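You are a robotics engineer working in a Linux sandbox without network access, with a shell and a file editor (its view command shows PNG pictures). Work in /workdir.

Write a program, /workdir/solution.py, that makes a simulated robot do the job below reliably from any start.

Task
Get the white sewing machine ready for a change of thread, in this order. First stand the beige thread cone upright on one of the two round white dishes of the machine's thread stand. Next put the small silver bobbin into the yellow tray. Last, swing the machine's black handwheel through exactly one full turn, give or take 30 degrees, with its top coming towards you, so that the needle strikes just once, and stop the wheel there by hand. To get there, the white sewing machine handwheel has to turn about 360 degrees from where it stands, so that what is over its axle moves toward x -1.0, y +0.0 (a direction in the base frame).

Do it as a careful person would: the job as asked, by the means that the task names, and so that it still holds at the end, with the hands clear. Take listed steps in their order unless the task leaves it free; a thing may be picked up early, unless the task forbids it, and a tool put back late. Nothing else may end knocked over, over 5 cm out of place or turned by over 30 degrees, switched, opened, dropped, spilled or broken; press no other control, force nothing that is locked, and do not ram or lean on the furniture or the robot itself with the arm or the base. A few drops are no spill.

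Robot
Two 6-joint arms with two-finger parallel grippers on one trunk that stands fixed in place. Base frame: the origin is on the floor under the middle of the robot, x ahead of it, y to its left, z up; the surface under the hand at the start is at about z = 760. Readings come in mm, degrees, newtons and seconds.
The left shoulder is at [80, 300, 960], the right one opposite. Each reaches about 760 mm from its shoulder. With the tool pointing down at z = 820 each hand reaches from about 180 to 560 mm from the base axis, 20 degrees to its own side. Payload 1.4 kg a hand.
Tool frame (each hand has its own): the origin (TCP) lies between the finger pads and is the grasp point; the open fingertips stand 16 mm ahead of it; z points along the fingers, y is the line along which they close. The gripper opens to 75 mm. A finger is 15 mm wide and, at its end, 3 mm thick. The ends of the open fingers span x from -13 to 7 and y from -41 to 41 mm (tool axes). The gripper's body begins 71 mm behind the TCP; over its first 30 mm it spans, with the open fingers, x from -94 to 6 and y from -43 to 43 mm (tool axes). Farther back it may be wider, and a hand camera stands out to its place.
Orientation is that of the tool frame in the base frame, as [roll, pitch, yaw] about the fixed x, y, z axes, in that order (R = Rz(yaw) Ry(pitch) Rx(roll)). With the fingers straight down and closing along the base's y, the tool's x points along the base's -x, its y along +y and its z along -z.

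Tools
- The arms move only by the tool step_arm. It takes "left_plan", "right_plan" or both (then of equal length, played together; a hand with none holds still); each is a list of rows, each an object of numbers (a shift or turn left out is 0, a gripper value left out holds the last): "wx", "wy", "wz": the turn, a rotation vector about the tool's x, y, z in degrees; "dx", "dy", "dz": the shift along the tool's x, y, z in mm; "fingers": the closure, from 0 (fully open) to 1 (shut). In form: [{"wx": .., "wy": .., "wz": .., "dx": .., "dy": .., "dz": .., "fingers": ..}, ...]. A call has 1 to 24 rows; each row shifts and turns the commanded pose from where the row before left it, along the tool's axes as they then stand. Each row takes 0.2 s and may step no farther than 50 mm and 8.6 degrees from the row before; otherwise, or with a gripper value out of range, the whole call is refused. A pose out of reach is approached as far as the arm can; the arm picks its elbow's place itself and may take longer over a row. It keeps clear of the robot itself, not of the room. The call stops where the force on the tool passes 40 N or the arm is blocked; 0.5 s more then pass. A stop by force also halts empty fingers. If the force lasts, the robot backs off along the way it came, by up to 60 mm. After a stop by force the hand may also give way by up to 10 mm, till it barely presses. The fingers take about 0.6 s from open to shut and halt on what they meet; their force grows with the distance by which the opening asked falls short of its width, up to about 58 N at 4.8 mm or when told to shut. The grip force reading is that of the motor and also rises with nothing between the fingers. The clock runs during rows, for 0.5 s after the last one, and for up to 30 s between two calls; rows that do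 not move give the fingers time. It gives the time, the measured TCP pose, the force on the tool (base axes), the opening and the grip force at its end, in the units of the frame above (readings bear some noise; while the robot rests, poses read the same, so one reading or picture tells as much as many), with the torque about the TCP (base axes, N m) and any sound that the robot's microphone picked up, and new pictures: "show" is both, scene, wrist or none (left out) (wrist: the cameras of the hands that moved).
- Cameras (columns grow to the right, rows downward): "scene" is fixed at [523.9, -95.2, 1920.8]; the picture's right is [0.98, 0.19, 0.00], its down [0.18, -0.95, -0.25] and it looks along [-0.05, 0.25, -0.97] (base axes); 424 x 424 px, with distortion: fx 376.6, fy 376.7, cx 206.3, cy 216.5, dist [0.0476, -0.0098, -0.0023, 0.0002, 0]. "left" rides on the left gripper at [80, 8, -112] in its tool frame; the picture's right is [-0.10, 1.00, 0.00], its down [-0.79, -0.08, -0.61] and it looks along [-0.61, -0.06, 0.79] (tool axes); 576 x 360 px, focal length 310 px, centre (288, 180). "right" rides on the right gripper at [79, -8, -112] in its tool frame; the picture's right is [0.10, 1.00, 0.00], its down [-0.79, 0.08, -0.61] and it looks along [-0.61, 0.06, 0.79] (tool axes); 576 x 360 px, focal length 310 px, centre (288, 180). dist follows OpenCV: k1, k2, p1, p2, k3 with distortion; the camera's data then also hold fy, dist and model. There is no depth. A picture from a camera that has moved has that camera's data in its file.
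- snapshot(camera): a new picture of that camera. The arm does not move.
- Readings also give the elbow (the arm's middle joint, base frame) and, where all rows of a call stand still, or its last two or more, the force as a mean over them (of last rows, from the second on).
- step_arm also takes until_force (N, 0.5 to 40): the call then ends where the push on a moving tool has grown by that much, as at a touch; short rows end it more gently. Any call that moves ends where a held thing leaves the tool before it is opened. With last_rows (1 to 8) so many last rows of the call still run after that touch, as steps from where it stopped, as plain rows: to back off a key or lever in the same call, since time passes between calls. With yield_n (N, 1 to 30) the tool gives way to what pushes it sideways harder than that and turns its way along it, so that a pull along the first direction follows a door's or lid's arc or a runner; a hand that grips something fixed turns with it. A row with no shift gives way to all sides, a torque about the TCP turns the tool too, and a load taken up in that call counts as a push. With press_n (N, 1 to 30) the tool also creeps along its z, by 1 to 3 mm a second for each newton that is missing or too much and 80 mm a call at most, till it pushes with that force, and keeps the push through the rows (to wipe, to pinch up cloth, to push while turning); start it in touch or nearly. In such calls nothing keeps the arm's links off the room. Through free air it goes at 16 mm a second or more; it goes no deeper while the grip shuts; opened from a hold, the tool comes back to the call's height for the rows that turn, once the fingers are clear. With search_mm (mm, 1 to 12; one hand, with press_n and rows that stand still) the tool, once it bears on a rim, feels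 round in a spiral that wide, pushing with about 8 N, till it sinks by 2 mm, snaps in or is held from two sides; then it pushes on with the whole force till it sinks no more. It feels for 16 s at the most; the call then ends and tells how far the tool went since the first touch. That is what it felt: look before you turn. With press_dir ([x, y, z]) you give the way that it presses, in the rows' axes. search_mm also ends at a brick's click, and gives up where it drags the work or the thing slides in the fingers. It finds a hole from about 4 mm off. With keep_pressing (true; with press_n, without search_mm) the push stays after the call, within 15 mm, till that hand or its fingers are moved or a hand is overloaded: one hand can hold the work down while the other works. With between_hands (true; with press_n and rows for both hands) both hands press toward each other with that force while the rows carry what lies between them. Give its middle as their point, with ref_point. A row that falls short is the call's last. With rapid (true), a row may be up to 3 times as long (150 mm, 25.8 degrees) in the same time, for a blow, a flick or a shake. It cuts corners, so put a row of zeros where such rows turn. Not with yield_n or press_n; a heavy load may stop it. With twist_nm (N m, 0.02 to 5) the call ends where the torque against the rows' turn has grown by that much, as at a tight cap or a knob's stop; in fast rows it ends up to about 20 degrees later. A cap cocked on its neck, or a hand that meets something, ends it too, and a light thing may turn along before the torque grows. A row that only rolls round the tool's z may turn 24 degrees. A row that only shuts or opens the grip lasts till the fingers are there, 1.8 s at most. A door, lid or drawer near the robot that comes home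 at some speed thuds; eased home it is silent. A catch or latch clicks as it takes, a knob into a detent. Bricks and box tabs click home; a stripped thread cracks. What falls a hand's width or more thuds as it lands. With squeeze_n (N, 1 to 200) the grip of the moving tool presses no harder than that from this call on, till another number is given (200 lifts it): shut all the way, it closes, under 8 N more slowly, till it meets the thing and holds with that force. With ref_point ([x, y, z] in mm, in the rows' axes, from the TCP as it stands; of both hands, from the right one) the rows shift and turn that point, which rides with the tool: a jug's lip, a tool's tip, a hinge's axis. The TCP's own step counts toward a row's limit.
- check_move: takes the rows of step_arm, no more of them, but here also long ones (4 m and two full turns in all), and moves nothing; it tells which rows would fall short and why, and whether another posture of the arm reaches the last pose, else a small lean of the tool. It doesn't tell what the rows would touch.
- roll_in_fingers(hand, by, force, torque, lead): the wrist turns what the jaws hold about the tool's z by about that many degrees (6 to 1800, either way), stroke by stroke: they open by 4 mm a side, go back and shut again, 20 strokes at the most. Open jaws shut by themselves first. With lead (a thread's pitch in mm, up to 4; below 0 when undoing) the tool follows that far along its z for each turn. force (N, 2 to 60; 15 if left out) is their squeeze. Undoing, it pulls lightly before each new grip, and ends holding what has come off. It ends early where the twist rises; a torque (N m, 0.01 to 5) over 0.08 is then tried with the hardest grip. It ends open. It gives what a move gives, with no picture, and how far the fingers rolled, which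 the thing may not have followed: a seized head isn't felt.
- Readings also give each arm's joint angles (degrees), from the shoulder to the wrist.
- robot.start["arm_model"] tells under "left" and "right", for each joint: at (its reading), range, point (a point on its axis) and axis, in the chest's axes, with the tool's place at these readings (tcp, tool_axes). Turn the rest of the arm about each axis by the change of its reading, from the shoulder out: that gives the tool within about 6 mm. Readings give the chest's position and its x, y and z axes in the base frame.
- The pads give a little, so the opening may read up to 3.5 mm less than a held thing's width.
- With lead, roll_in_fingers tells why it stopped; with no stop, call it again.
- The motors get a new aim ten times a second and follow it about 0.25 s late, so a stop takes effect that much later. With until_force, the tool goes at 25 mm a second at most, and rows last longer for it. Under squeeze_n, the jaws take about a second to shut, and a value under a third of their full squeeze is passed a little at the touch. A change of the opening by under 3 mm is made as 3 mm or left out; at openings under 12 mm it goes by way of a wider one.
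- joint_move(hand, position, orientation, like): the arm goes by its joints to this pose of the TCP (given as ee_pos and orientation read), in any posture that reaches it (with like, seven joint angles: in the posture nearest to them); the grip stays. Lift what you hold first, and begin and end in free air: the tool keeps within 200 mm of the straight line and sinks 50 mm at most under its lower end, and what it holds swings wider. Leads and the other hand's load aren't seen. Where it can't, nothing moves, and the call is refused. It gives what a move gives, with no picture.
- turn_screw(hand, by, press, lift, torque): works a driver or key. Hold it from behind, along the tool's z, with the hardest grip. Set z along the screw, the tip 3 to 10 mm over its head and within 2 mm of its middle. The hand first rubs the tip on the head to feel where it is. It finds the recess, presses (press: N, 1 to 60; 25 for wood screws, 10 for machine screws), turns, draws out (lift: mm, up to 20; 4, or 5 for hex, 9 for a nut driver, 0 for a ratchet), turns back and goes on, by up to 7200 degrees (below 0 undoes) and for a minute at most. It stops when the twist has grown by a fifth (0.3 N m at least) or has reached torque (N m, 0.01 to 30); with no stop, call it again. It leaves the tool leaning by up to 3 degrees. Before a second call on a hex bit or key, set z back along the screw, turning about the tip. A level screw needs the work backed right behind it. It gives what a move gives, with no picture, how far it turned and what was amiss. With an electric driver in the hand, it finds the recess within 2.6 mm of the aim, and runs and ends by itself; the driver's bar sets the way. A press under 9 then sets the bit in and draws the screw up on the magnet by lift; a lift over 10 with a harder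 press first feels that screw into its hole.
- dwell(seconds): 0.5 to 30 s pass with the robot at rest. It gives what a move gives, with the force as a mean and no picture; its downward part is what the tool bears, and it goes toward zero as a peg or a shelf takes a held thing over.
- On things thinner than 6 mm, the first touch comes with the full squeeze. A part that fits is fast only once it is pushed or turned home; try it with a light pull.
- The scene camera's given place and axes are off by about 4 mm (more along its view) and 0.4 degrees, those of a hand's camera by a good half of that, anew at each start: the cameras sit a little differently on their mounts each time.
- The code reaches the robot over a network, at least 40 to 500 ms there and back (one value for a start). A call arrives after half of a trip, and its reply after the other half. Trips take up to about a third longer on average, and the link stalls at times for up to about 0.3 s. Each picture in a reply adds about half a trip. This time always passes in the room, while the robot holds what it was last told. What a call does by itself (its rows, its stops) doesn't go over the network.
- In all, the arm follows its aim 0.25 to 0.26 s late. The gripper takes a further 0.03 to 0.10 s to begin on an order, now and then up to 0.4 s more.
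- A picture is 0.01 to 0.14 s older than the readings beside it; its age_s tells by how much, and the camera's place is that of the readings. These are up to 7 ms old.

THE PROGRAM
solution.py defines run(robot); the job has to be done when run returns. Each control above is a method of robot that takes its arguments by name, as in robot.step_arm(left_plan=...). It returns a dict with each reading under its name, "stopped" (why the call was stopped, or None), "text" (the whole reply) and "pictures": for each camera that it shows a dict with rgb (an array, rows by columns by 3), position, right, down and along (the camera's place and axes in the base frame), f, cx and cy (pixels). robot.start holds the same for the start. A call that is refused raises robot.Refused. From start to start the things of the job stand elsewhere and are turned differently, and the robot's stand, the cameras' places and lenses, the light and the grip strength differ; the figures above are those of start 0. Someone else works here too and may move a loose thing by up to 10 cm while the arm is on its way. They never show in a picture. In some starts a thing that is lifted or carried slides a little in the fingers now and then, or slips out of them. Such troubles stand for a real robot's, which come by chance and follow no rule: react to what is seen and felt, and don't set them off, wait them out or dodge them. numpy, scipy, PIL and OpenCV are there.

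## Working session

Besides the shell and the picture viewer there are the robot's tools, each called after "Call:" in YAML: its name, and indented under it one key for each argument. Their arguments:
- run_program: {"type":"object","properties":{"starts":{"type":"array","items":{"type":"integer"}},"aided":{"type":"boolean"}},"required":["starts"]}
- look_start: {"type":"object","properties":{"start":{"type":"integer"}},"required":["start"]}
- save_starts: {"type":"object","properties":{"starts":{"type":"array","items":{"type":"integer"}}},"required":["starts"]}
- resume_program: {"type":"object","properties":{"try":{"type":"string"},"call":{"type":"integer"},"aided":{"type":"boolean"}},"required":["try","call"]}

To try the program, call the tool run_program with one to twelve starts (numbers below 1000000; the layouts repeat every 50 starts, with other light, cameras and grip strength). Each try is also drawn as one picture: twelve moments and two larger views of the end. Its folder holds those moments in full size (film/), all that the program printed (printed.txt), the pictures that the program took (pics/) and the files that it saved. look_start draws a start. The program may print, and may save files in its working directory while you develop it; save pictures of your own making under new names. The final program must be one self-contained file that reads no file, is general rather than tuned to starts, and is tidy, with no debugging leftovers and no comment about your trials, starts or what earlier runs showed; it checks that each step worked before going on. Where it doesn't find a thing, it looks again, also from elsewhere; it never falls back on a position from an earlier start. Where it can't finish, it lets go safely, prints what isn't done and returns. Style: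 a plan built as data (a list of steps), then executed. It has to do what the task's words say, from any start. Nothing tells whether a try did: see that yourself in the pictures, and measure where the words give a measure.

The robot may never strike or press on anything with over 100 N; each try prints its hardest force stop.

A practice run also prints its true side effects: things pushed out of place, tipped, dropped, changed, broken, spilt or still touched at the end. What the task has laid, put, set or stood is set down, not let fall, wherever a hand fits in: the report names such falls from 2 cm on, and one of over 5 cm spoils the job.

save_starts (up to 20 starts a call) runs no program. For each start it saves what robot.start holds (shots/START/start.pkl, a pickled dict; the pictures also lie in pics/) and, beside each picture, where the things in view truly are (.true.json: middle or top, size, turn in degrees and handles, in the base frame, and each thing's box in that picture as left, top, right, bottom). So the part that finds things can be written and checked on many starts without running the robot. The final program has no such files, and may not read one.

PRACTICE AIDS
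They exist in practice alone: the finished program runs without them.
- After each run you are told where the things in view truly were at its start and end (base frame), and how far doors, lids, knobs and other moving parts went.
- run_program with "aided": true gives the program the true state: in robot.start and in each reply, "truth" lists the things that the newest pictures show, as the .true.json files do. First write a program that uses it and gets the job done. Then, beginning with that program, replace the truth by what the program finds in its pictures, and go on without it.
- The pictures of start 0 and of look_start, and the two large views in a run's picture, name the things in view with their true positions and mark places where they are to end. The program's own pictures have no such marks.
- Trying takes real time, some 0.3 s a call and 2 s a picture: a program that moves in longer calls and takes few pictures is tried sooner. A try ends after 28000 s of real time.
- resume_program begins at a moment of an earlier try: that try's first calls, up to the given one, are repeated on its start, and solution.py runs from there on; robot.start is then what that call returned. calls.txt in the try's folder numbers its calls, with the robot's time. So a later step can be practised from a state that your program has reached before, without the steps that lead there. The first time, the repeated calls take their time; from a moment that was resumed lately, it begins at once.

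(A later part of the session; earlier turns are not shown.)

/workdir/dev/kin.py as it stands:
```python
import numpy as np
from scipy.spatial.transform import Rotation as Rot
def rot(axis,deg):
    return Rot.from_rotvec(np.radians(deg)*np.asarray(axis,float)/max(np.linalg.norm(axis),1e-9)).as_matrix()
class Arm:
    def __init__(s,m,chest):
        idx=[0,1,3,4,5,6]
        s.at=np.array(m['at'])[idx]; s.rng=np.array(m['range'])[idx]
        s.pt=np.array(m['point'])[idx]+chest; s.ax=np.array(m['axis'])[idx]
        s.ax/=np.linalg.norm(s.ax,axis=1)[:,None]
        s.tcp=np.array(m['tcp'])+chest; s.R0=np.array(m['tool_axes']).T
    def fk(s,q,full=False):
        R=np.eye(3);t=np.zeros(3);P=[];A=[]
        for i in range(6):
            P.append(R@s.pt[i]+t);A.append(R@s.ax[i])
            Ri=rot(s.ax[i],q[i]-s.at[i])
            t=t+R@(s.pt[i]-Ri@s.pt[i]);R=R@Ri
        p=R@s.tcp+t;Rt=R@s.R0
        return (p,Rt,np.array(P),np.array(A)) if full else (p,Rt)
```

```bash
cd /workdir; cat > dev/lib0.py <<'E'
import numpy as np, pickle
from scipy.spatial.transform import Rotation as Rot
np.set_printoptions(precision=1,suppress=True,linewidth=170)
def pose(r,h):
    return np.array(r[h+'_ee_pos'],float),Rot.from_euler('xyz',r[h+'_orientation'],degrees=True).as_matrix()
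def frame(z,y):
    z=np.array(z,float);z/=np.linalg.norm(z);y=np.array(y,float);y-=z*(y@z);y/=np.linalg.norm(y)
    return np.column_stack([np.cross(y,z),y,z])
def rows(p0,R0,p1,R1,mm=40,deg=8,fingers=None):
    rv=Rot.from_matrix(R0.T@R1).as_rotvec(degrees=True)
    n=int(max(1,np.ceil(np.linalg.norm(p1-p0)/mm),np.ceil(np.linalg.norm(rv)/deg)))
    out=[];R=R0
    for i in range(n):
        d=R.T@(p1-p0)/n;w=rv/n
        row=dict(dx=d[0],dy=d[1],dz=d[2],wx=w[0],wy=w[1],wz=w[2])
        if fingers is not None: row['fingers']=fingers
        out.append({k:float(v) for k,v in row.items()});R=R@Rot.from_rotvec(w,degrees=True).as_matrix()
    return out
class Bot:
    def __init__(s,robot):
        s.robot=robot;s.r=robot.start;s.cmd={h:pose(s.r,h) for h in('left','right')};s.log=[]
    def go(s,h,p,R=None,mm=40,deg=8,fingers=None,**kw):
        p=np.array(p,float);R=s.cmd[h][1] if R is None else R
        rr=rows(*s.cmd[h],p,R,mm,deg,fingers)
        for i in range(0,len(rr),24):
            k=dict(kw)
            if i+24<len(rr):k.pop('show',None)
            s.r=s.robot.step_arm(**{h+'_plan':rr[i:i+24]},**k)
            s.log.append(s.r)
        s.cmd[h]=(p,R);s.rep(h);return s.r
    def rep(s,h):
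        q,Q=pose(s.r,h);p,R=s.cmd[h]
        print(f"t={s.r['time']:.1f}",h,'cmd',p,'err',q-p,'rot',Rot.from_matrix(Q@R.T).as_rotvec(degrees=True),'F',s.r[h+'_ft_force'],'op',s.r[h+'_opening'],'q',s.r[h+'_joint angles'],s.r['stopped'] or '')
    def save(s): pickle.dump(s.log,open('log.pkl','wb'))
E
cat > solution.py <<'E'
import sys,os
sys.path.insert(0,'/workdir/dev')
from lib0 import *
def run(robot):
    print(os.getcwd(), [a for a in dir(robot) if a[0]!='_'])
    b=Bot(robot);h='right'
    p,R=b.cmd[h]
    b.go(h,p+[0,0,150])
    print(b.r['text'])
    b.go(h,p+[0,0,150]);b.go(h,p+[0,0,150])
    b.go(h,p+[0,0,160]);b.go(h,p+[0,0,150])
    b.go(h,[450,-150,1130])
    b.go(h,[420,20,1130],show='both')
    b.go(h,[450,40,1110],show='both')
    a=np.radians(45)
    b.go(h,[430,45,1100],frame([np.cos(a),0,-np.sin(a)],[0,1,0]),show='both')
    a=np.radians(55)
    b.go(h,[420,45,1010],frame([np.cos(a),0,-np.sin(a)],[0,1,0]),show='both')
    b.go(h,[380,-50,1030])
    b.go(h,[440,-50,1000],frame([.4,.6,-.7],[-.8,.6,0]),show='both')
    b.save()
E
```

```text
(no output)
```

Call:
run_program:
  starts: [10]
  aided: true

```text
start 10: the program ran to its end; ended at 15 s after 12 calls; force stops 0; side effects: cone is still touched; picture: runs/005_start10/film.png
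truly, at the start (base frame, mm): thread cone middle [615.0, -115.0, 853.0], turned 38.0 degrees; white sewing machine thread stand top [765.0, -120.0, 966.0], turned -90.0 degrees; bobbin middle [411.0, -34.0, 785.0], turned -111.0 degrees; finished tray top [330.0, 55.0, 783.0], turned -88.0 degrees; white sewing machine handwheel middle [535.0, 51.0, 1005.0], turned to -0.0 degrees (shut 0.0, open 360.0); thread cone middle [380.0, -370.0, 845.0], turned 177.0 degrees; seam tape roll middle [550.0, -380.0, 766.0], turned 90.0 degrees; oil can middle [500.0, -500.0, 853.0], turned 130.0 degrees; white sewing machine reverse lever middle [457.0, 148.0, 855.0], turned to 0.0 degrees (shut 0.0, open 30.0); white sewing machine stitch dial middle [465.0, 135.0, 930.0], turned to 90.0 degrees (shut 0.0, open 180.0); thread cone middle [700.0, -400.0, 833.0], turned 27.0 degrees; white sewing machine bobbin cover middle [535.0, 353.0, 799.0], slid to 0.0 (shut 0.0, open 70.0); cross screwdriver middle [720.0, -315.0, 772.0], turned -180.0 degrees; parts tray middle [330.0, 55.0, 789.0], turned -88.0 degrees; white sewing machine foot lifter middle [496.0, 515.0, 912.0], turned to -0.0 degrees (shut 0.0, open 60.0); white sewing machine presser foot middle [543.0, 460.0, 831.0], slid to -0.0 (shut 0.0, open 18.0)
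truly, at the end (base frame, mm): thread cone middle [615.0, -115.0, 853.0], turned 38.0 degrees; white sewing machine thread stand top [765.0, -120.0, 966.0], turned -90.0 degrees; bobbin middle [411.0, -34.0, 785.0], turned -111.0 degrees; finished tray top [330.0, 55.0, 783.0], turned -88.0 degrees; white sewing machine handwheel middle [535.0, 51.0, 1005.0], turned to -0.0 degrees (shut 0.0, open 360.0); thread cone middle [397.0, -380.0, 845.0], turned 173.0 degrees; seam tape roll middle [550.0, -380.0, 766.0], turned 90.0 degrees; white sewing machine reverse lever middle [457.0, 148.0, 855.0], turned to 0.0 degrees (shut 0.0, open 30.0); white sewing machine stitch dial middle [465.0, 135.0, 930.0], turned to 90.0 degrees (shut 0.0, open 180.0); oil can middle [500.0, -500.0, 853.0], turned 130.0 degrees; white sewing machine bobbin cover middle [535.0, 353.0, 799.0], slid to 0.0 (shut 0.0, open 70.0); parts tray middle [330.0, 55.0, 789.0], turned -88.0 degrees; white sewing machine foot lifter middle [496.0, 515.0, 912.0], turned to -0.0 degrees (shut 0.0, open 60.0); white sewing machine presser foot middle [543.0, 460.0, 831.0], slid to -0.0 (shut 0.0, open 18.0); cross screwdriver middle [720.0, -315.0, 772.0], turned -180.0 degrees; thread cone middle [700.0, -400.0, 833.0], turned 27.0 degrees
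truly, parts that move: white sewing machine handwheel turns from 0 (shut) to 360 (open) degrees: -0 at the start, -0 to -0 on the way, -0 at the end; white sewing machine reverse lever turns from 0 (shut) to 30 (open) degrees: 0 at the start, 0 to 0 on the way, 0 at the end; white sewing machine stitch dial turns from 0 (shut) to 180 (open) degrees: 90 at the start, 90 to 90 on the way, 90 at the end; white sewing machine bobbin cover slides from 0 (shut) to 70 (open) mm: 0 at the start, 0 to 0 on the way, 0 at the end; white sewing machine foot lifter turns from 0 (shut) to 60 (open) degrees: -0 at the start, -0 to -0 on the way, -0 at the end; white sewing machine presser foot slides from 0 (shut) to 18 (open) mm: -0 at the start, -0 to -0 on the way, -0 at the end; white sewing machine table power switch turns from 0 (shut) to 90 (open) degrees: 0 at the start, 0 to 0 on the way, 0 at the end
, -0.1]
left_ft_torque: [-0.01, -0.01, -0.01]
left_opening: 75.0
left_grasp_force: 0.1
left_joint angles: [0.5, 7.9, 0.0, 118.4, 53.3, 90.1, -0.1]
left_elbow: [116.2, 298.9, 1221.8]
right_ee_pos: [495.6, -297.9, 930.1]
right_orientation: [179.8, 0.6, -179.5]
right_ft_force: [1.4, 0.0, 1.1]
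right_ft_torque: [0.02, 0.0, 0.02]
right_opening: 75.0
right_grasp_force: 0.2
right_joint angles: [0.2, 52.9, 0.0, 39.1, 87.5, 89.8, -0.2]
right_elbow: [290.0, -299.0, 1118.9]
right hand out of reach, approached as far as the arm can: row 2 (row 2: joint 4 at its end (1 is at the shoulder); short by 24.0 mm and 0.0 degrees)
right joints allow a turn about the tool's z of: [120.0, -120.0]
chest position: [0.0, -0.1, 960.0]
chest axes: [[1.0, 0.0, 0.0], [0.0, 1.0, 0.0], [0.0, 0.0, 1.0]]
t=1.9 right cmd [ 496.1 -298.9 1023.8] err [ -0.5   1.  -93.8] rot [ 0.  -0.7  0.2] F [0.0, 0.1, 0.5] op 75.0 q [0.2, 52.9, 0.0, 39.1, 87.5, 89.8, -0.2] 
t=2.7 right cmd [ 496.1 -298.9 1023.8] err [ -0.5   1.  -93.8] rot [ 0.  -0.7  0.2] F [0.3, 0.4, 0.2] op 75.0 q [0.2, 52.9, 0.0, 39.1, 87.5, 89.8, -0.2] 
t=3.5 right cmd [ 496.1 -298.9 1033.8] err [  -2.3    0.6 -103.1] rot [ 0.  -0.3  0.1] F [-5.3, 1.1, -1.6] op 75.0 q [0.2, 52.9, 0.0, 39.0, 88.0, 89.8, -0.2] 
t=4.4 right cmd [ 496.1 -298.9 1023.8] err [  -2.5    0.9 -107.7] rot [-0.   0.3  0.2] F [6.0, -0.2, 0.6] op 75.0 q [0.2, 52.7, 0.0, 42.9, 84.9, 89.8, -0.2] 
t=5.4 right cmd [ 450. -150. 1130.] err [  29.3 -103.7 -186.5] rot [ 0.1 -0.1  0.3] F [6.9, 1.1, 2.7] op 75.0 q [5.7, 48.8, 0.0, 43.6, 87.7, 89.7, 5.1] 
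t=6.8 right cmd [ 420.   20. 1130.] err [  40.2 -170.4 -179.7] rot [ 0.3 -1.4  0.2] F [0.3, -0.7, -0.3] op 75.0 q [18.6, 48.3, 0.0, 42.6, 87.7, 89.9, 18.1] 
t=7.8 right cmd [ 450.   40. 1110.] err [  15.5 -187.  -164.9] rot [ 0.5 -1.7  0.1] F [6.4, 2.0, 2.0] op 75.0 q [18.8, 50.0, 0.0, 40.7, 87.6, 89.8, 18.4] 
t=9.8 right cmd [ 430.   45. 1100.] err [  15.8 -186.3 -170.3] rot [ 0.3 -0.7  0.1] F [5.4, 2.6, 0.0] op 75.0 q [27.9, 6.9, 0.0, 117.8, 13.0, 109.3, 20.4] 
t=11.2 right cmd [ 420.   45. 1010.] err [  14.1 -188.5 -164.3] rot [-0.1 -1.4  0.1] F [-1.4, -0.8, 2.0] op 75.0 q [26.7, 17.7, 0.0, 120.8, 8.1, 105.5, 21.9] 
t=12.6 right cmd [ 380.  -50. 1030.] err [  17.2 -188.8 -168.4] rot [-0.  -1.3 -0.4] F [4.8, 2.5, -0.9] op 75.0 q [12.7, 2.1, 0.0, 135.9, 6.5, 97.7, 10.6] 
t=14.8 right cmd [ 440.  -50. 1000.] err [  10.4 -184.5 -171. ] rot [ 0.4  0.5 -0.7] F [-7.4, 3.4, 1.4] op 75.0 q [-1.6, 21.5, 0.0, 122.9, 7.0, 52.5, -44.9]
```

```bash
cd /workdir; cat >> dev/lib0.py <<'E'

LIM=np.array([[-148,173],[-88,118],[2,175],[-88,88],[2,178],[-118,118]],float)
def Rz(a): c,s=np.cos(a),np.sin(a);return np.array([[c,-s,0],[s,c,0],[0,0,1]])
def Ry(a): c,s=np.cos(a),np.sin(a);return np.array([[c,0,s],[0,1,0],[-s,0,c]])
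def Rx(a): c,s=np.cos(a),np.sin(a);return np.array([[1,0,0],[0,c,-s],[0,s,c]])
T0=np.array([[0,0,1],[0,1,0],[-1,0,0.]])
def sg(h): return np.array([1,1,1,1,1,1.]) if h=='right' else np.array([-1,1,1,1,-1,-1.])
def fk(h,q):
    s=sg(h);a=np.radians(s*(np.array(q)-[0,0,90,0,90,0]))
    R=Rz(a[0]);p=np.array([60,300 if h=='left' else -300,960.])+R@[20,0,0]
    R=R@Ry(a[1]);p=p+R@[0,0,264]
    R=R@Ry(a[2]);p=p+R@[245,0,60]
    R=R@Ry(a[3]);p=p+R@[74,0,0]
    R=R@Rz(-a[4])@Rx(a[5]);p=p+R@[166.3,0,-44]
    return p,R@T0
def ik(h,p,R):
    W=p-166.3*R[:,2]-44*R[:,0]-[60,300 if h=='left' else -300,960]
    a0=np.arctan2(W[1],W[0]);M=Rz(-a0)@R@T0.T
    z=M[:,0];pit=np.arctan2(-z[2],z[0]);a4=-np.arcsin(z[1])
    X=Rz(a4)@Ry(-pit)@M;a5=np.arctan2(X[2,1],X[1,1])
    u=np.hypot(W[0],W[1])-20-74*np.cos(pit);v=W[2]+74*np.sin(pit)
    L=np.hypot(245,60);d=np.hypot(u,v);c=(264**2+d*d-L*L)/(2*264*d)
    if abs(c)>1: return None
    a1=np.pi/2-np.arctan2(v,u)-np.arccos(c)
    e=np.array([u-264*np.sin(a1),v-264*np.cos(a1)]);f=-np.arctan2(e[1],e[0])+np.arctan2(60,245)
    return sg(h)*np.degrees([a0,a1,f-a1,pit-f,a4,a5])+[0,0,90,0,90,0]
def margin(q): return -99 if q is None else min((q-LIM[:,0]).min(),(LIM[:,1]-q).min())
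def jrows(h,q0,q1,mm=40,deg=8):
    n=1
    while True:
        P=[fk(h,q0+(q1-q0)*i/n) for i in range(n+1)]
        rr=[rows(*P[i],*P[i+1],mm,deg) for i in range(n)]
        if all(len(r)==1 for r in rr) and np.abs(q1-q0).max()/n<10: return [r[0] for r in rr]
        n+=1
def jgo(s,h,p,R,**kw):
    p=np.array(p,float);q1=ik(h,p,R);assert margin(q1)>1,q1
    rr=jrows(h,ik(h,*s.cmd[h]),q1)
    for i in range(0,len(rr),24):
        k=dict(kw)
        if i+24<len(rr):k.pop('show',None)
        s.r=s.robot.step_arm(**{h+'_plan':rr[i:i+24]},**k);s.log.append(s.r)
    s.cmd[h]=(p,R);s.rep(h);return s.r
Bot.jgo=jgo
def aim(az,pitch,roll=0): return Rz(np.radians(az))@Ry(np.radians(pitch))@Rx(np.radians(roll))@T0
E
python3 - <<'E'
import sys;sys.path.insert(0,'/workdir/dev')
from lib0 import *
for s in [0,1,49]:
  d=pickle.load(open(f'/workdir/shots/{s}/start.pkl','rb'))
  for h in ['left','right']:
    q=np.array(d[h+'_joint angles'])[[0,1,3,4,5,6]]
    print(fk(h,q)[0],d[h+'_ee_pos'],q,ik(h,*pose(d,h)))
from kin import Arm
for h in ['left','right']:
    a=Arm(d['arm_model'][h],np.array(d['chest position']))
    q=[20,30,70,20,50,40];print(a.fk(q)[0],fk(h,q)[0],np.abs(a.fk(q)[1]-fk(h,q)[1]).max(),ik(h,*fk(h,q)))
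h='right'
for p,R in [([500,-300,1000],aim(0,60)),([500,-100,1130],aim(20,40)),([440,55,1100],aim(0,45)),([440,60,1100],aim(10,50)),([430,55,1060],aim(0,30)),([500,-60,1000],aim(60,30)),([535,-60,1000],aim(85,20,-90)),([535,-60,1000],aim(85,20,90))]:
    print(p,ik(h,np.array(p,float),R))
E
```

```text
[392.9 299.9 889.9] [393.2, 299.7, 890.3] [-0.1 26.6 92.5 62.  89.7 -0.2] [-0.1 26.7 92.3 62.1 89.7 -0.2]
[ 397.5 -300.8  884.3] [397.7, -300.7, 884.4] [ 0.  26.8 93.3 59.8 90.2 -0.3] [ 0.  26.7 93.3 59.7 90.2 -0.3]
[289.1 376.7 892.8] [289.1, 376.9, 892.8] [-15.4   6.6 118.   56.   90.4 -15.8] [-15.4   6.6 118.   56.   90.5 -15.8]
[ 396.7 -300.2  884.6] [397.0, -300.3, 884.8] [ 0.2 26.7 93.4 59.9 90.4 -0.3] [ 0.2 26.8 93.3 60.  90.4 -0.3]
[398.5 299.3 884.6] [398.7, 299.4, 884.7] [ 0.3 26.8 93.2 59.7 90.3 -0.2] [ 0.3 26.7 93.2 59.6 90.3 -0.2]
[ 187.8 -627.2  883.6] [187.8, -627.1, 883.8] [-62.   24.5  97.   58.5  90.7 -61.8] [-62.   24.5  97.   58.6  90.7 -61.8]
[ 529.    -7.2 1084.4] [ 528.6   -7.4 1084.4] 8.8834650610492e-05 [20. 30. 70. 20. 50. 40.]
[ 529.     7.5 1084.3] [ 528.6    7.4 1084.4] 0.0001560578188715689 [20. 30. 70. 20. 50. 40.]
[500, -300, 1000] [ 0.  19.1 79.9 50.9 90.   0. ]
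[500, -100, 1130] [25.6 17.5 61.3 51.4 94.3  3.6]
[440, 55, 1100] None
[440, 60, 1100] None
[430, 55, 1060] [ 55.1  24.9  71.1  39.3 135.2  35.6]
[500, -60, 1000] [ 19.5  16.6  97.9  12.7  55.8 -23.1]
[535, -60, 1000] [  11.9   27.3   94.9   19.1   26.  -138.3]
[535, -60, 1000] [ 9.1 48.8 58.4 39.  24.3 36.2]
```

```bash
cd /workdir; cat > solution.py <<'E'
import sys,os
sys.path.insert(0,'/workdir/dev')
from lib0 import *
def run(robot):
    print(os.getcwd(), [a for a in dir(robot) if a[0]!='_'])
    b=Bot(robot);h='right'
    b.jgo(h,[540,-300,1000],aim(0,65))
    p,R=b.cmd[h]
    for dz in [0,0,2,4,6,8,10,10,8,6,4,2,0]: b.jgo(h,p+[0,0,dz],R)
    b.jgo(h,[480,-130,1100],aim(20,45))
    b.jgo(h,[440,0,1060],aim(25,45),show='both')
    b.jgo(h,[440,20,1040],aim(20,40),show='both')
    b.jgo(h,[460,0,1090],aim(35,50),show='both')
    b.jgo(h,[460,-60,1000],aim(50,45),show='both')
    b.jgo(h,[520,-60,1020],aim(75,20,20),show='both')
    b.jgo(h,[535,-40,1020],aim(85,10,80),show='both')
    b.save()
E
```

```text
(no output)
```

Call:
run_program:
  starts: [10]

```text
start 10: the program ran to its end; ended at 25 s after 21 calls; force stops 0; side effects: none; picture: runs/006_start10/film.png
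truly, at the start (base frame, mm): thread cone middle [615.0, -115.0, 853.0], turned 38.0 degrees; white sewing machine thread stand top [765.0, -120.0, 966.0], turned -90.0 degrees; bobbin middle [411.0, -34.0, 785.0], turned -111.0 degrees; finished tray top [330.0, 55.0, 783.0], turned -88.0 degrees; white sewing machine handwheel middle [535.0, 51.0, 1005.0], turned to -0.0 degrees (shut 0.0, open 360.0); thread cone middle [380.0, -370.0, 845.0], turned 177.0 degrees; seam tape roll middle [550.0, -380.0, 766.0], turned 90.0 degrees; oil can middle [500.0, -500.0, 853.0], turned 130.0 degrees; white sewing machine reverse lever middle [457.0, 148.0, 855.0], turned to 0.0 degrees (shut 0.0, open 30.0); white sewing machine stitch dial middle [465.0, 135.0, 930.0], turned to 90.0 degrees (shut 0.0, open 180.0); thread cone middle [700.0, -400.0, 833.0], turned 27.0 degrees; white sewing machine bobbin cover middle [535.0, 353.0, 799.0], slid to 0.0 (shut 0.0, open 70.0); cross screwdriver middle [720.0, -315.0, 772.0], turned -180.0 degrees; parts tray middle [330.0, 55.0, 789.0], turned -88.0 degrees; white sewing machine foot lifter middle [496.0, 515.0, 912.0], turned to -0.0 degrees (shut 0.0, open 60.0); white sewing machine presser foot middle [543.0, 460.0, 831.0], slid to -0.0 (shut 0.0, open 18.0)
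truly, at the end (base frame, mm): thread cone middle [615.0, -115.0, 853.0], turned 38.0 degrees; white sewing machine thread stand top [765.0, -120.0, 966.0], turned -90.0 degrees; bobbin middle [411.0, -34.0, 785.0], turned -111.0 degrees; finished tray top [330.0, 55.0, 783.0], turned -88.0 degrees; white sewing machine handwheel middle [535.0, 51.0, 1005.0], turned to -0.0 degrees (shut 0.0, open 360.0); white sewing machine stitch dial middle [465.0, 135.0, 930.0], turned to 90.0 degrees (shut 0.0, open 180.0); white sewing machine reverse lever middle [457.0, 148.0, 855.0], turned to 0.0 degrees (shut 0.0, open 30.0); white sewing machine bobbin cover middle [535.0, 353.0, 799.0], slid to 0.0 (shut 0.0, open 70.0); parts tray middle [330.0, 55.0, 789.0], turned -88.0 degrees; white sewing machine foot lifter middle [496.0, 515.0, 912.0], turned to -0.0 degrees (shut 0.0, open 60.0); white sewing machine presser foot middle [543.0, 460.0, 831.0], slid to -0.0 (shut 0.0, open 18.0); white sewing machine table power switch middle [275.0, -30.0, 685.0], turned to 0.0 degrees (shut 0.0, open 90.0); thread cone middle [380.0, -370.0, 845.0], turned 177.0 degrees; cross screwdriver middle [720.0, -315.0, 772.0], turned -180.0 degrees; seam tape roll middle [550.0, -380.0, 766.0], turned 90.0 degrees; thread cone middle [700.0, -400.0, 833.0], turned 27.0 degrees
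truly, parts that move: white sewing machine handwheel turns from 0 (shut) to 360 (open) degrees: -0 at the start, -0 to -0 on the way, -0 at the end; white sewing machine reverse lever turns from 0 (shut) to 30 (open) degrees: 0 at the start, 0 to 0 on the way, 0 at the end; white sewing machine stitch dial turns from 0 (shut) to 180 (open) degrees: 90 at the start, 90 to 90 on the way, 90 at the end; white sewing machine bobbin cover slides from 0 (shut) to 70 (open) mm: 0 at the start, 0 to 0 on the way, 0 at the end; white sewing machine foot lifter turns from 0 (shut) to 60 (open) degrees: -0 at the start, -0 to -0 on the way, -0 at the end; white sewing machine presser foot slides from 0 (shut) to 18 (open) mm: -0 at the start, -0 to -0 on the way, -0 at the end; white sewing machine table power switch turns from 0 (shut) to 90 (open) degrees: 0 at the start, 0 to 0 on the way, 0 at the end
.] err [-0.5  1.1  1.1] rot [ 0.1 -0.1  0. ] F [-2.1, -0.1, -2.1] op 75.0 q [0.1, 35.8, 0.0, 52.6, 66.6, 89.9, 0.1] 
t=5.6 right cmd [ 540. -300. 1006.] err [-1.3  1.4  0.9] rot [ 0.1 -0.1  0.1] F [-6.5, 0.1, -5.8] op 75.0 q [0.1, 35.8, 0.0, 52.1, 67.1, 89.9, 0.1] 
t=6.4 right cmd [ 540. -300. 1008.] err [-0.4  0.8  1.7] rot [ 0.1 -0.3  0. ] F [-5.4, 0.1, -3.2] op 75.0 q [0.1, 35.9, 0.0, 51.3, 67.5, 89.9, 0.1] 
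t=7.2 right cmd [ 540. -300. 1010.] err [-0.7  0.7  2.9] rot [ 0.1 -0.4  0. ] F [1.0, 0.4, 0.4] op 75.0 q [0.0, 35.9, 0.0, 50.6, 68.0, 89.9, 0.0] 
t=8.1 right cmd [ 540. -300. 1010.] err [-0.7  1.1  2.8] rot [ 0.1 -0.4  0.1] F [-4.3, 0.0, -2.3] op 75.0 q [0.1, 35.9, 0.0, 50.6, 68.1, 89.9, 0.0] 
t=8.9 right cmd [ 540. -300. 1008.] err [-0.7  1.   4.8] rot [ 0.1 -0.4  0. ] F [-1.7, 1.2, -0.4] op 75.0 q [0.1, 35.9, 0.0, 50.6, 68.0, 89.9, 0.0] 
t=9.8 right cmd [ 540. -300. 1006.] err [-0.4  1.   5.3] rot [ 0.1 -0.4  0. ] F [0.7, 0.6, 1.2] op 75.0 q [0.1, 35.9, 0.0, 51.0, 67.7, 89.9, 0.0] 
t=10.6 right cmd [ 540. -300. 1004.] err [-1.8  0.9  0.6] rot [0.1 0.3 0. ] F [3.8, 0.4, 1.2] op 75.0 q [0.1, 35.8, 0.0, 52.4, 67.0, 89.9, 0.0] 
t=11.5 right cmd [ 540. -300. 1002.] err [-0.8  0.6  1.3] rot [0.1 0.1 0. ] F [9.4, 0.8, 4.2] op 75.0 q [0.0, 35.8, 0.0, 52.9, 66.4, 89.9, 0.0] 
t=12.3 right cmd [ 540. -300. 1000.] err [-0.7  0.6 -1.3] rot [0.1 0.4 0. ] F [3.9, 0.7, 1.8] op 75.0 q [0.0, 35.8, 0.0, 53.9, 65.6, 89.9, 0.0] 
t=14.1 right cmd [ 480. -130. 1100.] err [-1.2 -0.3 -5.4] rot [-0.1  0.4  0.5] F [7.1, 2.5, 5.4] op 75.0 q [22.4, 11.9, 0.0, 73.7, 49.7, 91.3, 1.4] 
t=15.6 right cmd [ 440.    0. 1060.] err [-1.7 -2.8  4.1] rot [ 0.  -0.2  0.4] F [0.9, 0.1, 1.6] op 75.0 q [41.0, 17.4, 0.0, 74.1, 44.4, 101.0, 11.1] 
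t=16.7 right cmd [ 440.   20. 1040.] err [-0.8 -1.9  0.1] rot [-0.1  0.3  0.3] F [1.5, 1.4, 2.3] op 75.0 q [44.7, 17.3, 0.0, 82.0, 33.7, 108.4, 16.4] 
t=18.3 right cmd [ 460.    0. 1090.] err [-1.2  0.5  1.9] rot [ 0.2 -0.6  0. ] F [-5.7, -4.3, -6.0] op 75.0 q [37.4, 29.8, 0.0, 47.1, 62.5, 91.7, 1.7] 
t=20.3 right cmd [ 460.  -60. 1000.] err [-0.5  0.8 -3.2] rot [-0.4  0.6 -0.1] F [6.7, 4.8, 2.6] op 75.0 q [27.0, 14.5, 0.0, 92.4, 31.1, 74.1, -16.7] 
t=22.1 right cmd [ 520.  -60. 1020.] err [-3.6  0.8 -0.1] rot [-0.5  0.2  0. ] F [-7.8, -1.5, -1.3] op 75.0 q [13.0, 26.6, 0.0, 84.6, 17.3, 34.1, -13.4] 
t=24.5 right cmd [ 535.  -40. 1020.] err [-2.6  1.4  1.6] rot [-0.5 -0.1 -0.1] F [-5.1, 0.1, 1.6] op 75.0 q [10.8, 43.5, 0.0, 71.9, 8.3, 19.0, 47.5]
```

```bash
cd /workdir; ls runs/006_start10 runs/006_start10/pics; head -3 runs/006_start10/printed.txt; cat > dev/mont.py <<'E'
import sys,glob
from PIL import Image
def mont(files,out,cols=3,scale=1):
    ims=[Image.open(f).convert('RGB') for f in files]
    ims=[i.resize((int(i.width*scale),int(i.height*scale)),Image.BICUBIC) for i in ims]
    w=max(i.width for i in ims);h=max(i.height for i in ims)
    im=Image.new('RGB',(w*min(cols,len(ims)),h*((len(ims)+cols-1)//cols)))
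    for k,i in enumerate(ims): im.paste(i,(w*(k%cols),h*(k//cols)))
    im.save(out)
if __name__=='__main__': mont(sys.argv[3:],'/workdir/dev/a.png',int(sys.argv[1]),float(sys.argv[2]))
E
python3 dev/mont.py 3 1 $(ls runs/006_start10/pics/*right.png | tail -6)
```

```text
runs/006_start10:
calls.txt
film
film.png
log.pkl
pics
printed.txt
solution.py

runs/006_start10/pics:
000_left.json
000_left.png
000_right.json
000_right.png
000_scene.json
000_scene.png
018_right.json
018_right.png
018_scene.json
018_scene.png
019_right.json
019_right.png
019_scene.json
019_scene.png
020_right.json
020_right.png
020_scene.json
020_scene.png
021_right.json
021_right.png
021_scene.json
021_scene.png
022_right.json
022_right.png
022_scene.json
022_scene.png
023_right.json
023_right.png
023_scene.json
023_scene.png
/workdir/runs/006_start10 ['Refused', 'start']
t=1.4 right cmd [ 540. -300. 1000.] err [-2.2  0.5 -3.4] rot [0.1 0.7 0. ] F [-6.6, 0.3, -3.5] op 75.0 q [0.0, 35.7, 0.0, 54.4, 65.6, 89.9, 0.1] 
t=2.2 right cmd [ 540. -300. 1000.] err [-2.   1.2 -3. ] rot [0.1 0.7 0. ] F [-0.8, 1.0, -1.3] op 75.0 q [0.1, 35.7, 0.0, 54.4, 65.6, 89.9, 0.1] 
```

View /workdir/dev/a.png

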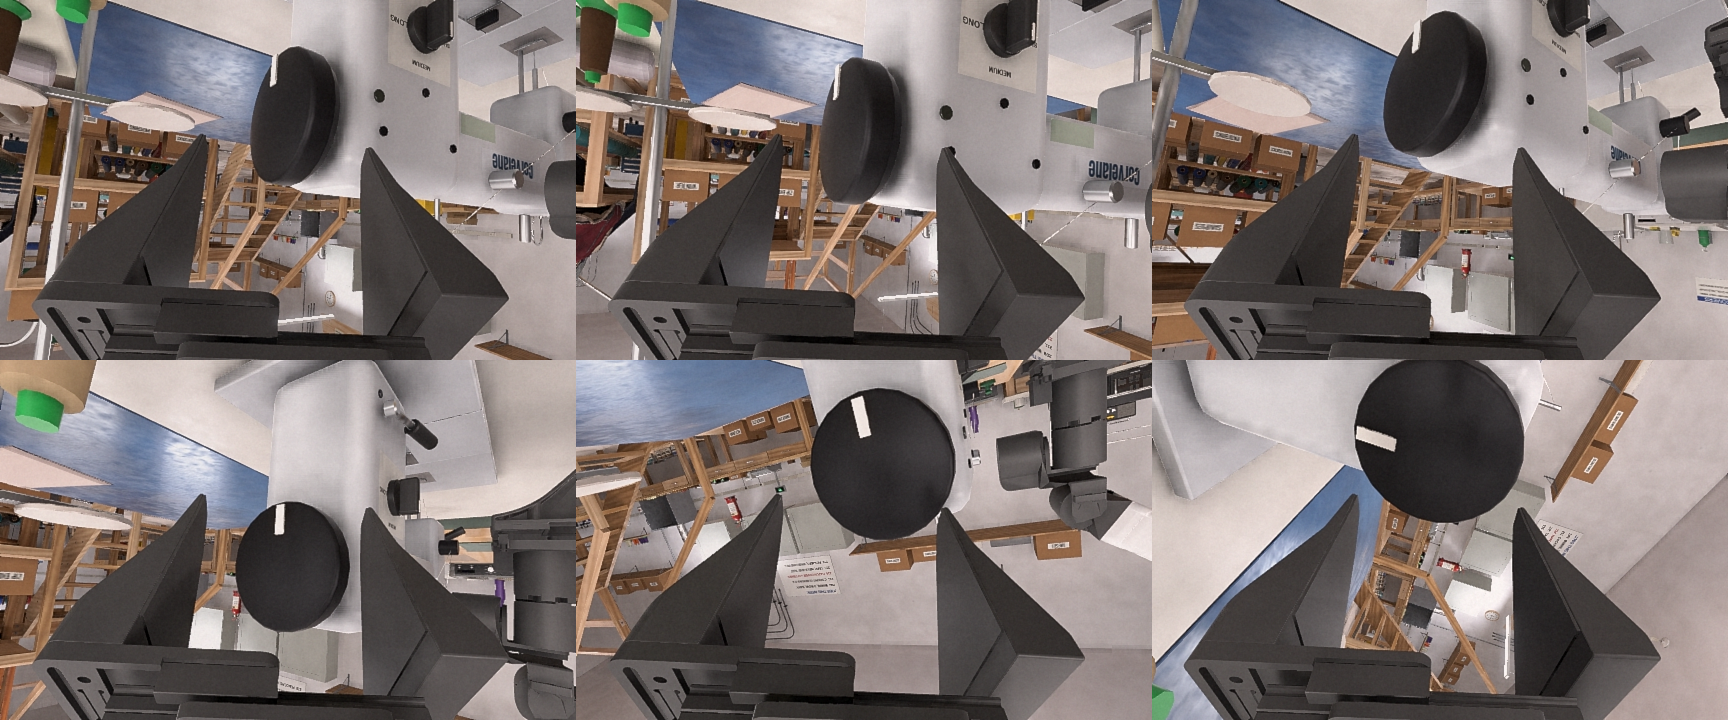

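```bash
cd /workdir; python3 - <<'E'
import sys;sys.path.insert(0,'/workdir/dev')
from lib0 import *
h='right'
for p,R in [([420,66,1020],aim(0,35)),([430,72,1020],aim(0,35)),([420,60,980],aim(0,35)),([400,70,900],aim(0,45)),([400,70,900],aim(0,60)),([420,70,1100],aim(10,40)),([450,70,1090],aim(10,30))]:
    p=np.array(p,float);print(p,ik(h,p,R),p+R@[79,-8,-112])
E
cat > solution.py <<'E'
import sys,os
sys.path.insert(0,'/workdir/dev')
from lib0 import *
def run(robot):
    b=Bot(robot);h='right'
    b.jgo(h,[540,-300,1000],aim(0,65))
    b.jgo(h,[480,-130,1100],aim(20,45))
    b.jgo(h,[400,0,1060],aim(25,45))
    b.jgo(h,[420,45,1020],aim(0,35),show='wrist')
    b.jgo(h,[420,60,1020],aim(0,35),show='wrist')
    b.jgo(h,[430,72,1020],aim(0,35),show='wrist')
    b.jgo(h,[430,80,1020],aim(0,35),show='wrist')
    b.jgo(h,[420,70,1100],aim(10,40),show='wrist')
    b.jgo(h,[400,70,900],aim(0,45),show='wrist')
    b.save()
E
```

```text
[ 420.   66. 1020.] [ 55.8  28.2  71.9  41.2 132.6  40.1] [ 282.9   58.  1019.5]
[ 430.   72. 1020.] [ 55.2  30.8  67.9  42.  132.2  39.5] [ 292.9   64.  1019.5]
[420.  60. 980.] [ 55.3  27.1  82.6  31.2 132.4  39.7] [282.9  52.  979.5]
[400.  70. 900.] [ 55.6  34.2  84.5  31.8 125.7  45.9] [264.9  62.  923.3]
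[400.  70. 900.] [ 51.4  42.   66.4  51.8 113.   47.4] [275.6  62.  957.5]
[ 420.   70. 1100.] [ 53.4  34.2  41.6  63.3 121.7  31.3] [ 286.9   38.4 1111.5]
[ 450.   70. 1090.] [ 52.3  26.5  63.4  38.1 125.6  24.4] [ 317.    38.4 1077.6]
```

Call:
run_program:
  starts: [10]

```text
start 10: the program ran to its end; ended at 12 s after 9 calls; force stops 0; side effects: none; picture: runs/007_start10/film.png
truly, at the start (base frame, mm): thread cone middle [615.0, -115.0, 853.0], turned 38.0 degrees; white sewing machine thread stand top [765.0, -120.0, 966.0], turned -90.0 degrees; bobbin middle [411.0, -34.0, 785.0], turned -111.0 degrees; finished tray top [330.0, 55.0, 783.0], turned -88.0 degrees; white sewing machine handwheel middle [535.0, 51.0, 1005.0], turned to -0.0 degrees (shut 0.0, open 360.0); thread cone middle [380.0, -370.0, 845.0], turned 177.0 degrees; seam tape roll middle [550.0, -380.0, 766.0], turned 90.0 degrees; oil can middle [500.0, -500.0, 853.0], turned 130.0 degrees; white sewing machine reverse lever middle [457.0, 148.0, 855.0], turned to 0.0 degrees (shut 0.0, open 30.0); white sewing machine stitch dial middle [465.0, 135.0, 930.0], turned to 90.0 degrees (shut 0.0, open 180.0); thread cone middle [700.0, -400.0, 833.0], turned 27.0 degrees; white sewing machine bobbin cover middle [535.0, 353.0, 799.0], slid to 0.0 (shut 0.0, open 70.0); cross screwdriver middle [720.0, -315.0, 772.0], turned -180.0 degrees; parts tray middle [330.0, 55.0, 789.0], turned -88.0 degrees; white sewing machine foot lifter middle [496.0, 515.0, 912.0], turned to -0.0 degrees (shut 0.0, open 60.0); white sewing machine presser foot middle [543.0, 460.0, 831.0], slid to -0.0 (shut 0.0, open 18.0)
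truly, at the end (base frame, mm): thread cone middle [615.0, -115.0, 853.0], turned 38.0 degrees; white sewing machine thread stand top [765.0, -120.0, 966.0], turned -90.0 degrees; bobbin middle [411.0, -34.0, 785.0], turned -111.0 degrees; white sewing machine handwheel middle [535.0, 51.0, 1005.0], turned to -0.0 degrees (shut 0.0, open 360.0); white sewing machine stitch dial middle [465.0, 135.0, 930.0], turned to 90.0 degrees (shut 0.0, open 180.0); white sewing machine reverse lever middle [457.0, 148.0, 855.0], turned to 0.0 degrees (shut 0.0, open 30.0); parts tray middle [330.0, 55.0, 789.0], turned -88.0 degrees; white sewing machine bobbin cover middle [535.0, 353.0, 799.0], slid to 0.0 (shut 0.0, open 70.0); white sewing machine foot lifter middle [496.0, 515.0, 912.0], turned to -0.0 degrees (shut 0.0, open 60.0); white sewing machine presser foot middle [543.0, 460.0, 831.0], slid to -0.0 (shut 0.0, open 18.0); thread cone middle [380.0, -370.0, 845.0], turned 177.0 degrees
truly, parts that move: white sewing machine handwheel turns from 0 (shut) to 360 (open) degrees: -0 at the start, -0 to -0 on the way, -0 at the end; white sewing machine reverse lever turns from 0 (shut) to 30 (open) degrees: 0 at the start, 0 to 0 on the way, 0 at the end; white sewing machine stitch dial turns from 0 (shut) to 180 (open) degrees: 90 at the start, 90 to 90 on the way, 90 at the end; white sewing machine bobbin cover slides from 0 (shut) to 70 (open) mm: 0 at the start, 0 to 0 on the way, 0 at the end; white sewing machine foot lifter turns from 0 (shut) to 60 (open) degrees: -0 at the start, -0 to -0 on the way, -0 at the end; white sewing machine presser foot slides from 0 (shut) to 18 (open) mm: -0 at the start, -0 to -0 on the way, -0 at the end; white sewing machine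 table power switch turns from 0 (shut) to 90 (open) degrees: 0 at the start, 0 to 0 on the way, 0 at the end
t=1.4 right cmd [ 540. -300. 1000.] err [-2.2  0.5 -3.4] rot [0.1 0.7 0. ] F [-6.6, 0.3, -3.5] op 75.0 q [0.0, 35.7, 0.0, 54.4, 65.6, 89.9, 0.1] 
t=3.2 right cmd [ 480. -130. 1100.] err [ 0.4 -0.5  0.9] rot [-0.2  0.9  0.4] F [0.9, 0.7, 0.4] op 75.0 q [22.3, 13.3, 0.0, 70.2, 52.3, 91.3, 1.4] 
t=4.7 right cmd [ 400.    0. 1060.] err [ 1.4 -0.3  2.8] rot [0.  0.1 0.3] F [4.1, 4.9, 5.3] op 75.0 q [44.9, 11.8, 0.0, 81.2, 43.9, 103.7, 14.2] 
t=6.1 right cmd [ 420.   45. 1020.] err [-0.9 -2.4  0.1] rot [-0.2  0.3  0.3] F [-3.4, -6.8, -2.4] op 75.0 q [54.0, 23.2, 0.0, 79.1, 38.0, 131.3, 38.2] 
t=7.1 right cmd [ 420.   60. 1020.] err [-0.3 -0.4  0.2] rot [ 0.3 -0.   0.3] F [-4.1, -9.8, -3.8] op 75.0 q [55.2, 26.3, 0.0, 74.7, 39.5, 131.9, 39.4] 
t=8.0 right cmd [ 430.   72. 1020.] err [-1.1 -0.4  1. ] rot [ 0.4 -0.   0.3] F [-3.8, -7.6, -2.6] op 75.0 q [55.2, 30.1, 0.0, 68.9, 41.3, 131.9, 39.4] 
t=8.9 right cmd [ 430.   80. 1020.] err [ 0.4 -1.5  1.1] rot [ 0.4 -0.1  0.3] F [-2.4, -6.1, -3.8] op 75.0 q [55.5, 31.9, 0.0, 66.1, 42.6, 132.1, 39.7] 
t=10.2 right cmd [ 420.   70. 1100.] err [-3.5  0.4  1.4] rot [ 0.4 -0.3 -0.2] F [-4.1, -5.4, -5.1] op 75.0 q [53.8, 33.0, 0.0, 43.4, 62.4, 122.2, 31.9] 
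t=12.1 right cmd [400.  70. 900.] err [-0.1  0.2  5.3] rot [ 0.6 -0.   0.4] F [2.0, 3.1, 2.4] op 75.0 q [55.5, 33.4, 0.0, 84.7, 31.8, 125.2, 45.6]
```

```bash
cd /workdir; python3 - <<'E'
import pickle,numpy as np
from PIL import Image
L=pickle.load(open('runs/007_start10/log.pkl','rb'))
P=[r['pictures']['right'] for r in L if r.get('pictures')]
im=Image.new('RGB',(480*3,560*2))
for i,p in enumerate(P):
    d=np.array([535,55,1005])-p['position'];u=288+p['f']*(d@p['right'])/(d@p['along']);v=180+p['f']*(d@p['down'])/(d@p['along'])
    print(p['position'],u,v)
    im.paste(Image.fromarray((255*(p['rgb']/255.)**.6).astype('uint8')).crop((int(u-80),int(v-93),int(u+80),int(v+93))).resize((480,560),Image.BICUBIC),(480*(i%3),560*(i//3)))
im.save('dev/a.png')
E
```

```text
[ 281.7   34.2 1020.4] 296.4488114132186 149.3843234522187
[ 282.5   51.1 1020. ] 275.457968439471 146.27592382150394
[ 291.6   63.3 1020.3] 260.1662797744419 143.64125333874455
[ 293.2   70.1 1020.3] 251.46853498495196 142.58212186159142
[ 282.9   39.5 1112.1] 244.93546618907504 55.954564871377514
[264.7  61.5 928.7] 250.60042962225933 310.36992212052155
```

View /workdir/dev/a.png

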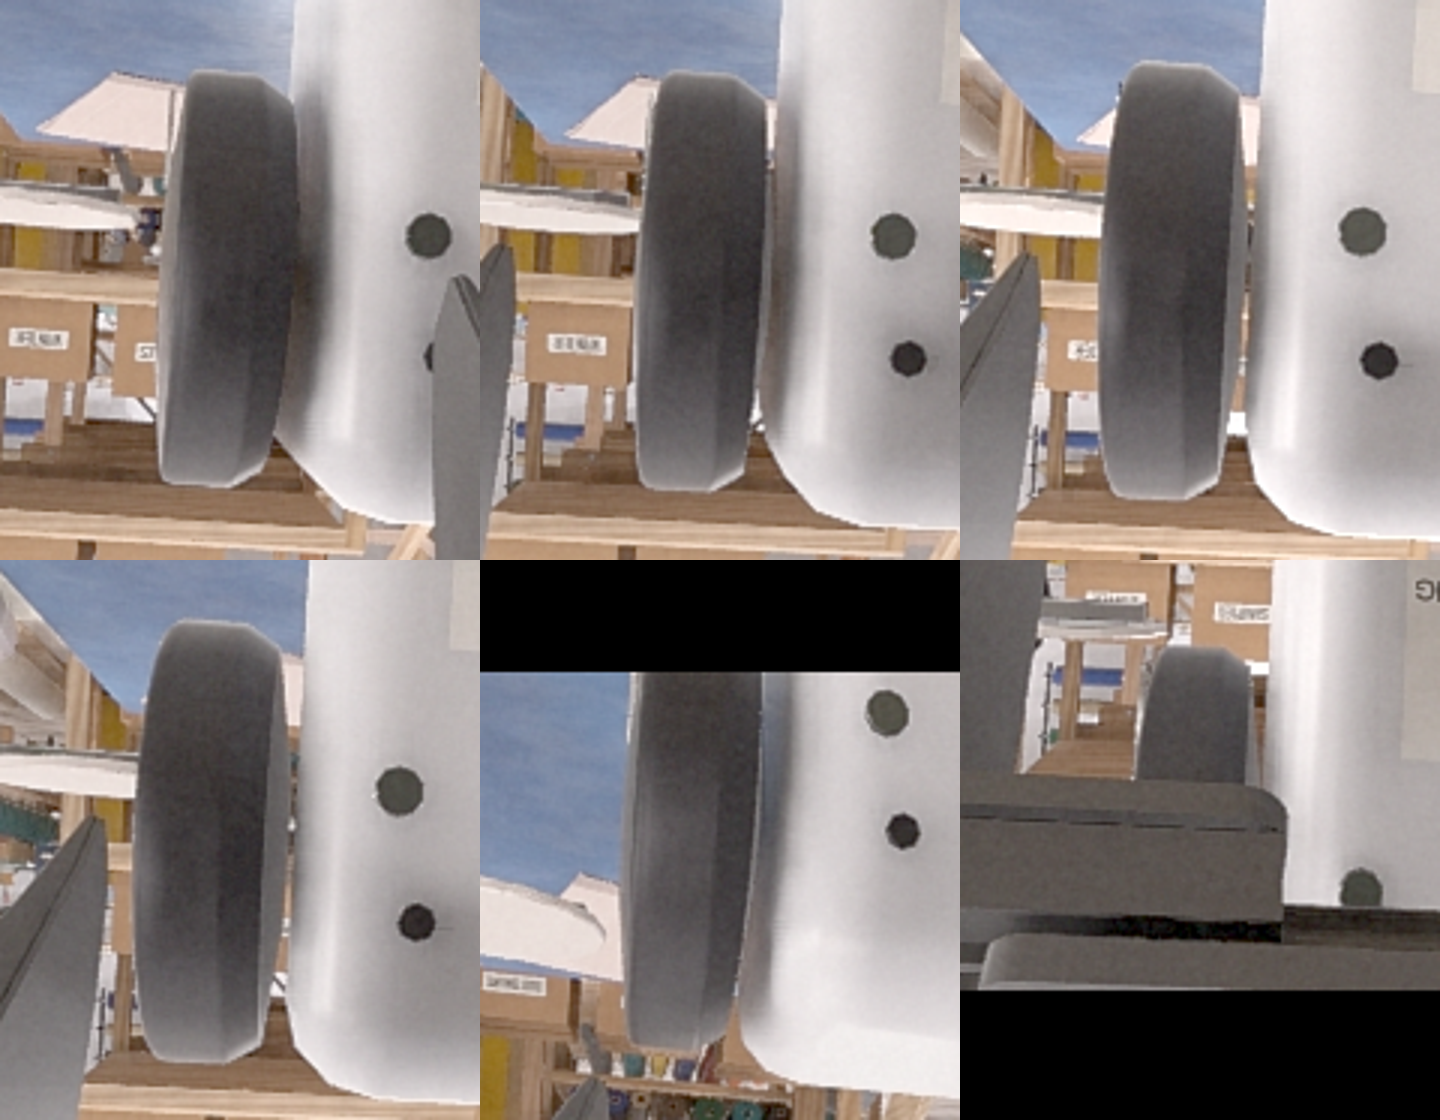

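```bash
cd /workdir; cat > solution.py <<'E'
import sys,os
sys.path.insert(0,'/workdir/dev')
from lib0 import *
def run(robot):
    b=Bot(robot);h='right'
    b.jgo(h,[540,-300,1000],aim(0,65))
    b.jgo(h,[480,-130,1100],aim(20,45))
    R=aim(70,20);C=np.array([535,35,1005.])
    tip=lambda a,d,r=36:C+[-r*np.sin(np.radians(a)),d,r*np.cos(np.radians(a))]-16*R[:,2]
    b.jgo(h,tip(0,-60),R,show='wrist')
    b.go(h,tip(0,-60),R,fingers=1)
    b.go(h,tip(0,-20),R,show='wrist')
    for d in range(-8,11,3): b.go(h,tip(0,d),R)
    d=10
    for a in range(0,360,45):
        rr=[]
        for k in range(9): rr+=rows(tip(a+5*k,d),R,tip(a+5*k+5,d),R)
        b.r=robot.step_arm(right_plan=rr,show='wrist');b.cmd[h]=(tip(a+45,d),R);b.rep(h);b.log.append(b.r)
        print(a+45,[t['now'] for t in b.r['truth'] if 'handwheel' in t['name']] if isinstance(b.r['truth'],list) else b.r['truth'], [l for l in b.r['text'].split('\n') if 'sound' in l])
    b.go(h,tip(0,-20),R,show='wrist')
    b.go(h,tip(0,-60),R,show='wrist')
    b.save()
E
```

```text
(no output)
```

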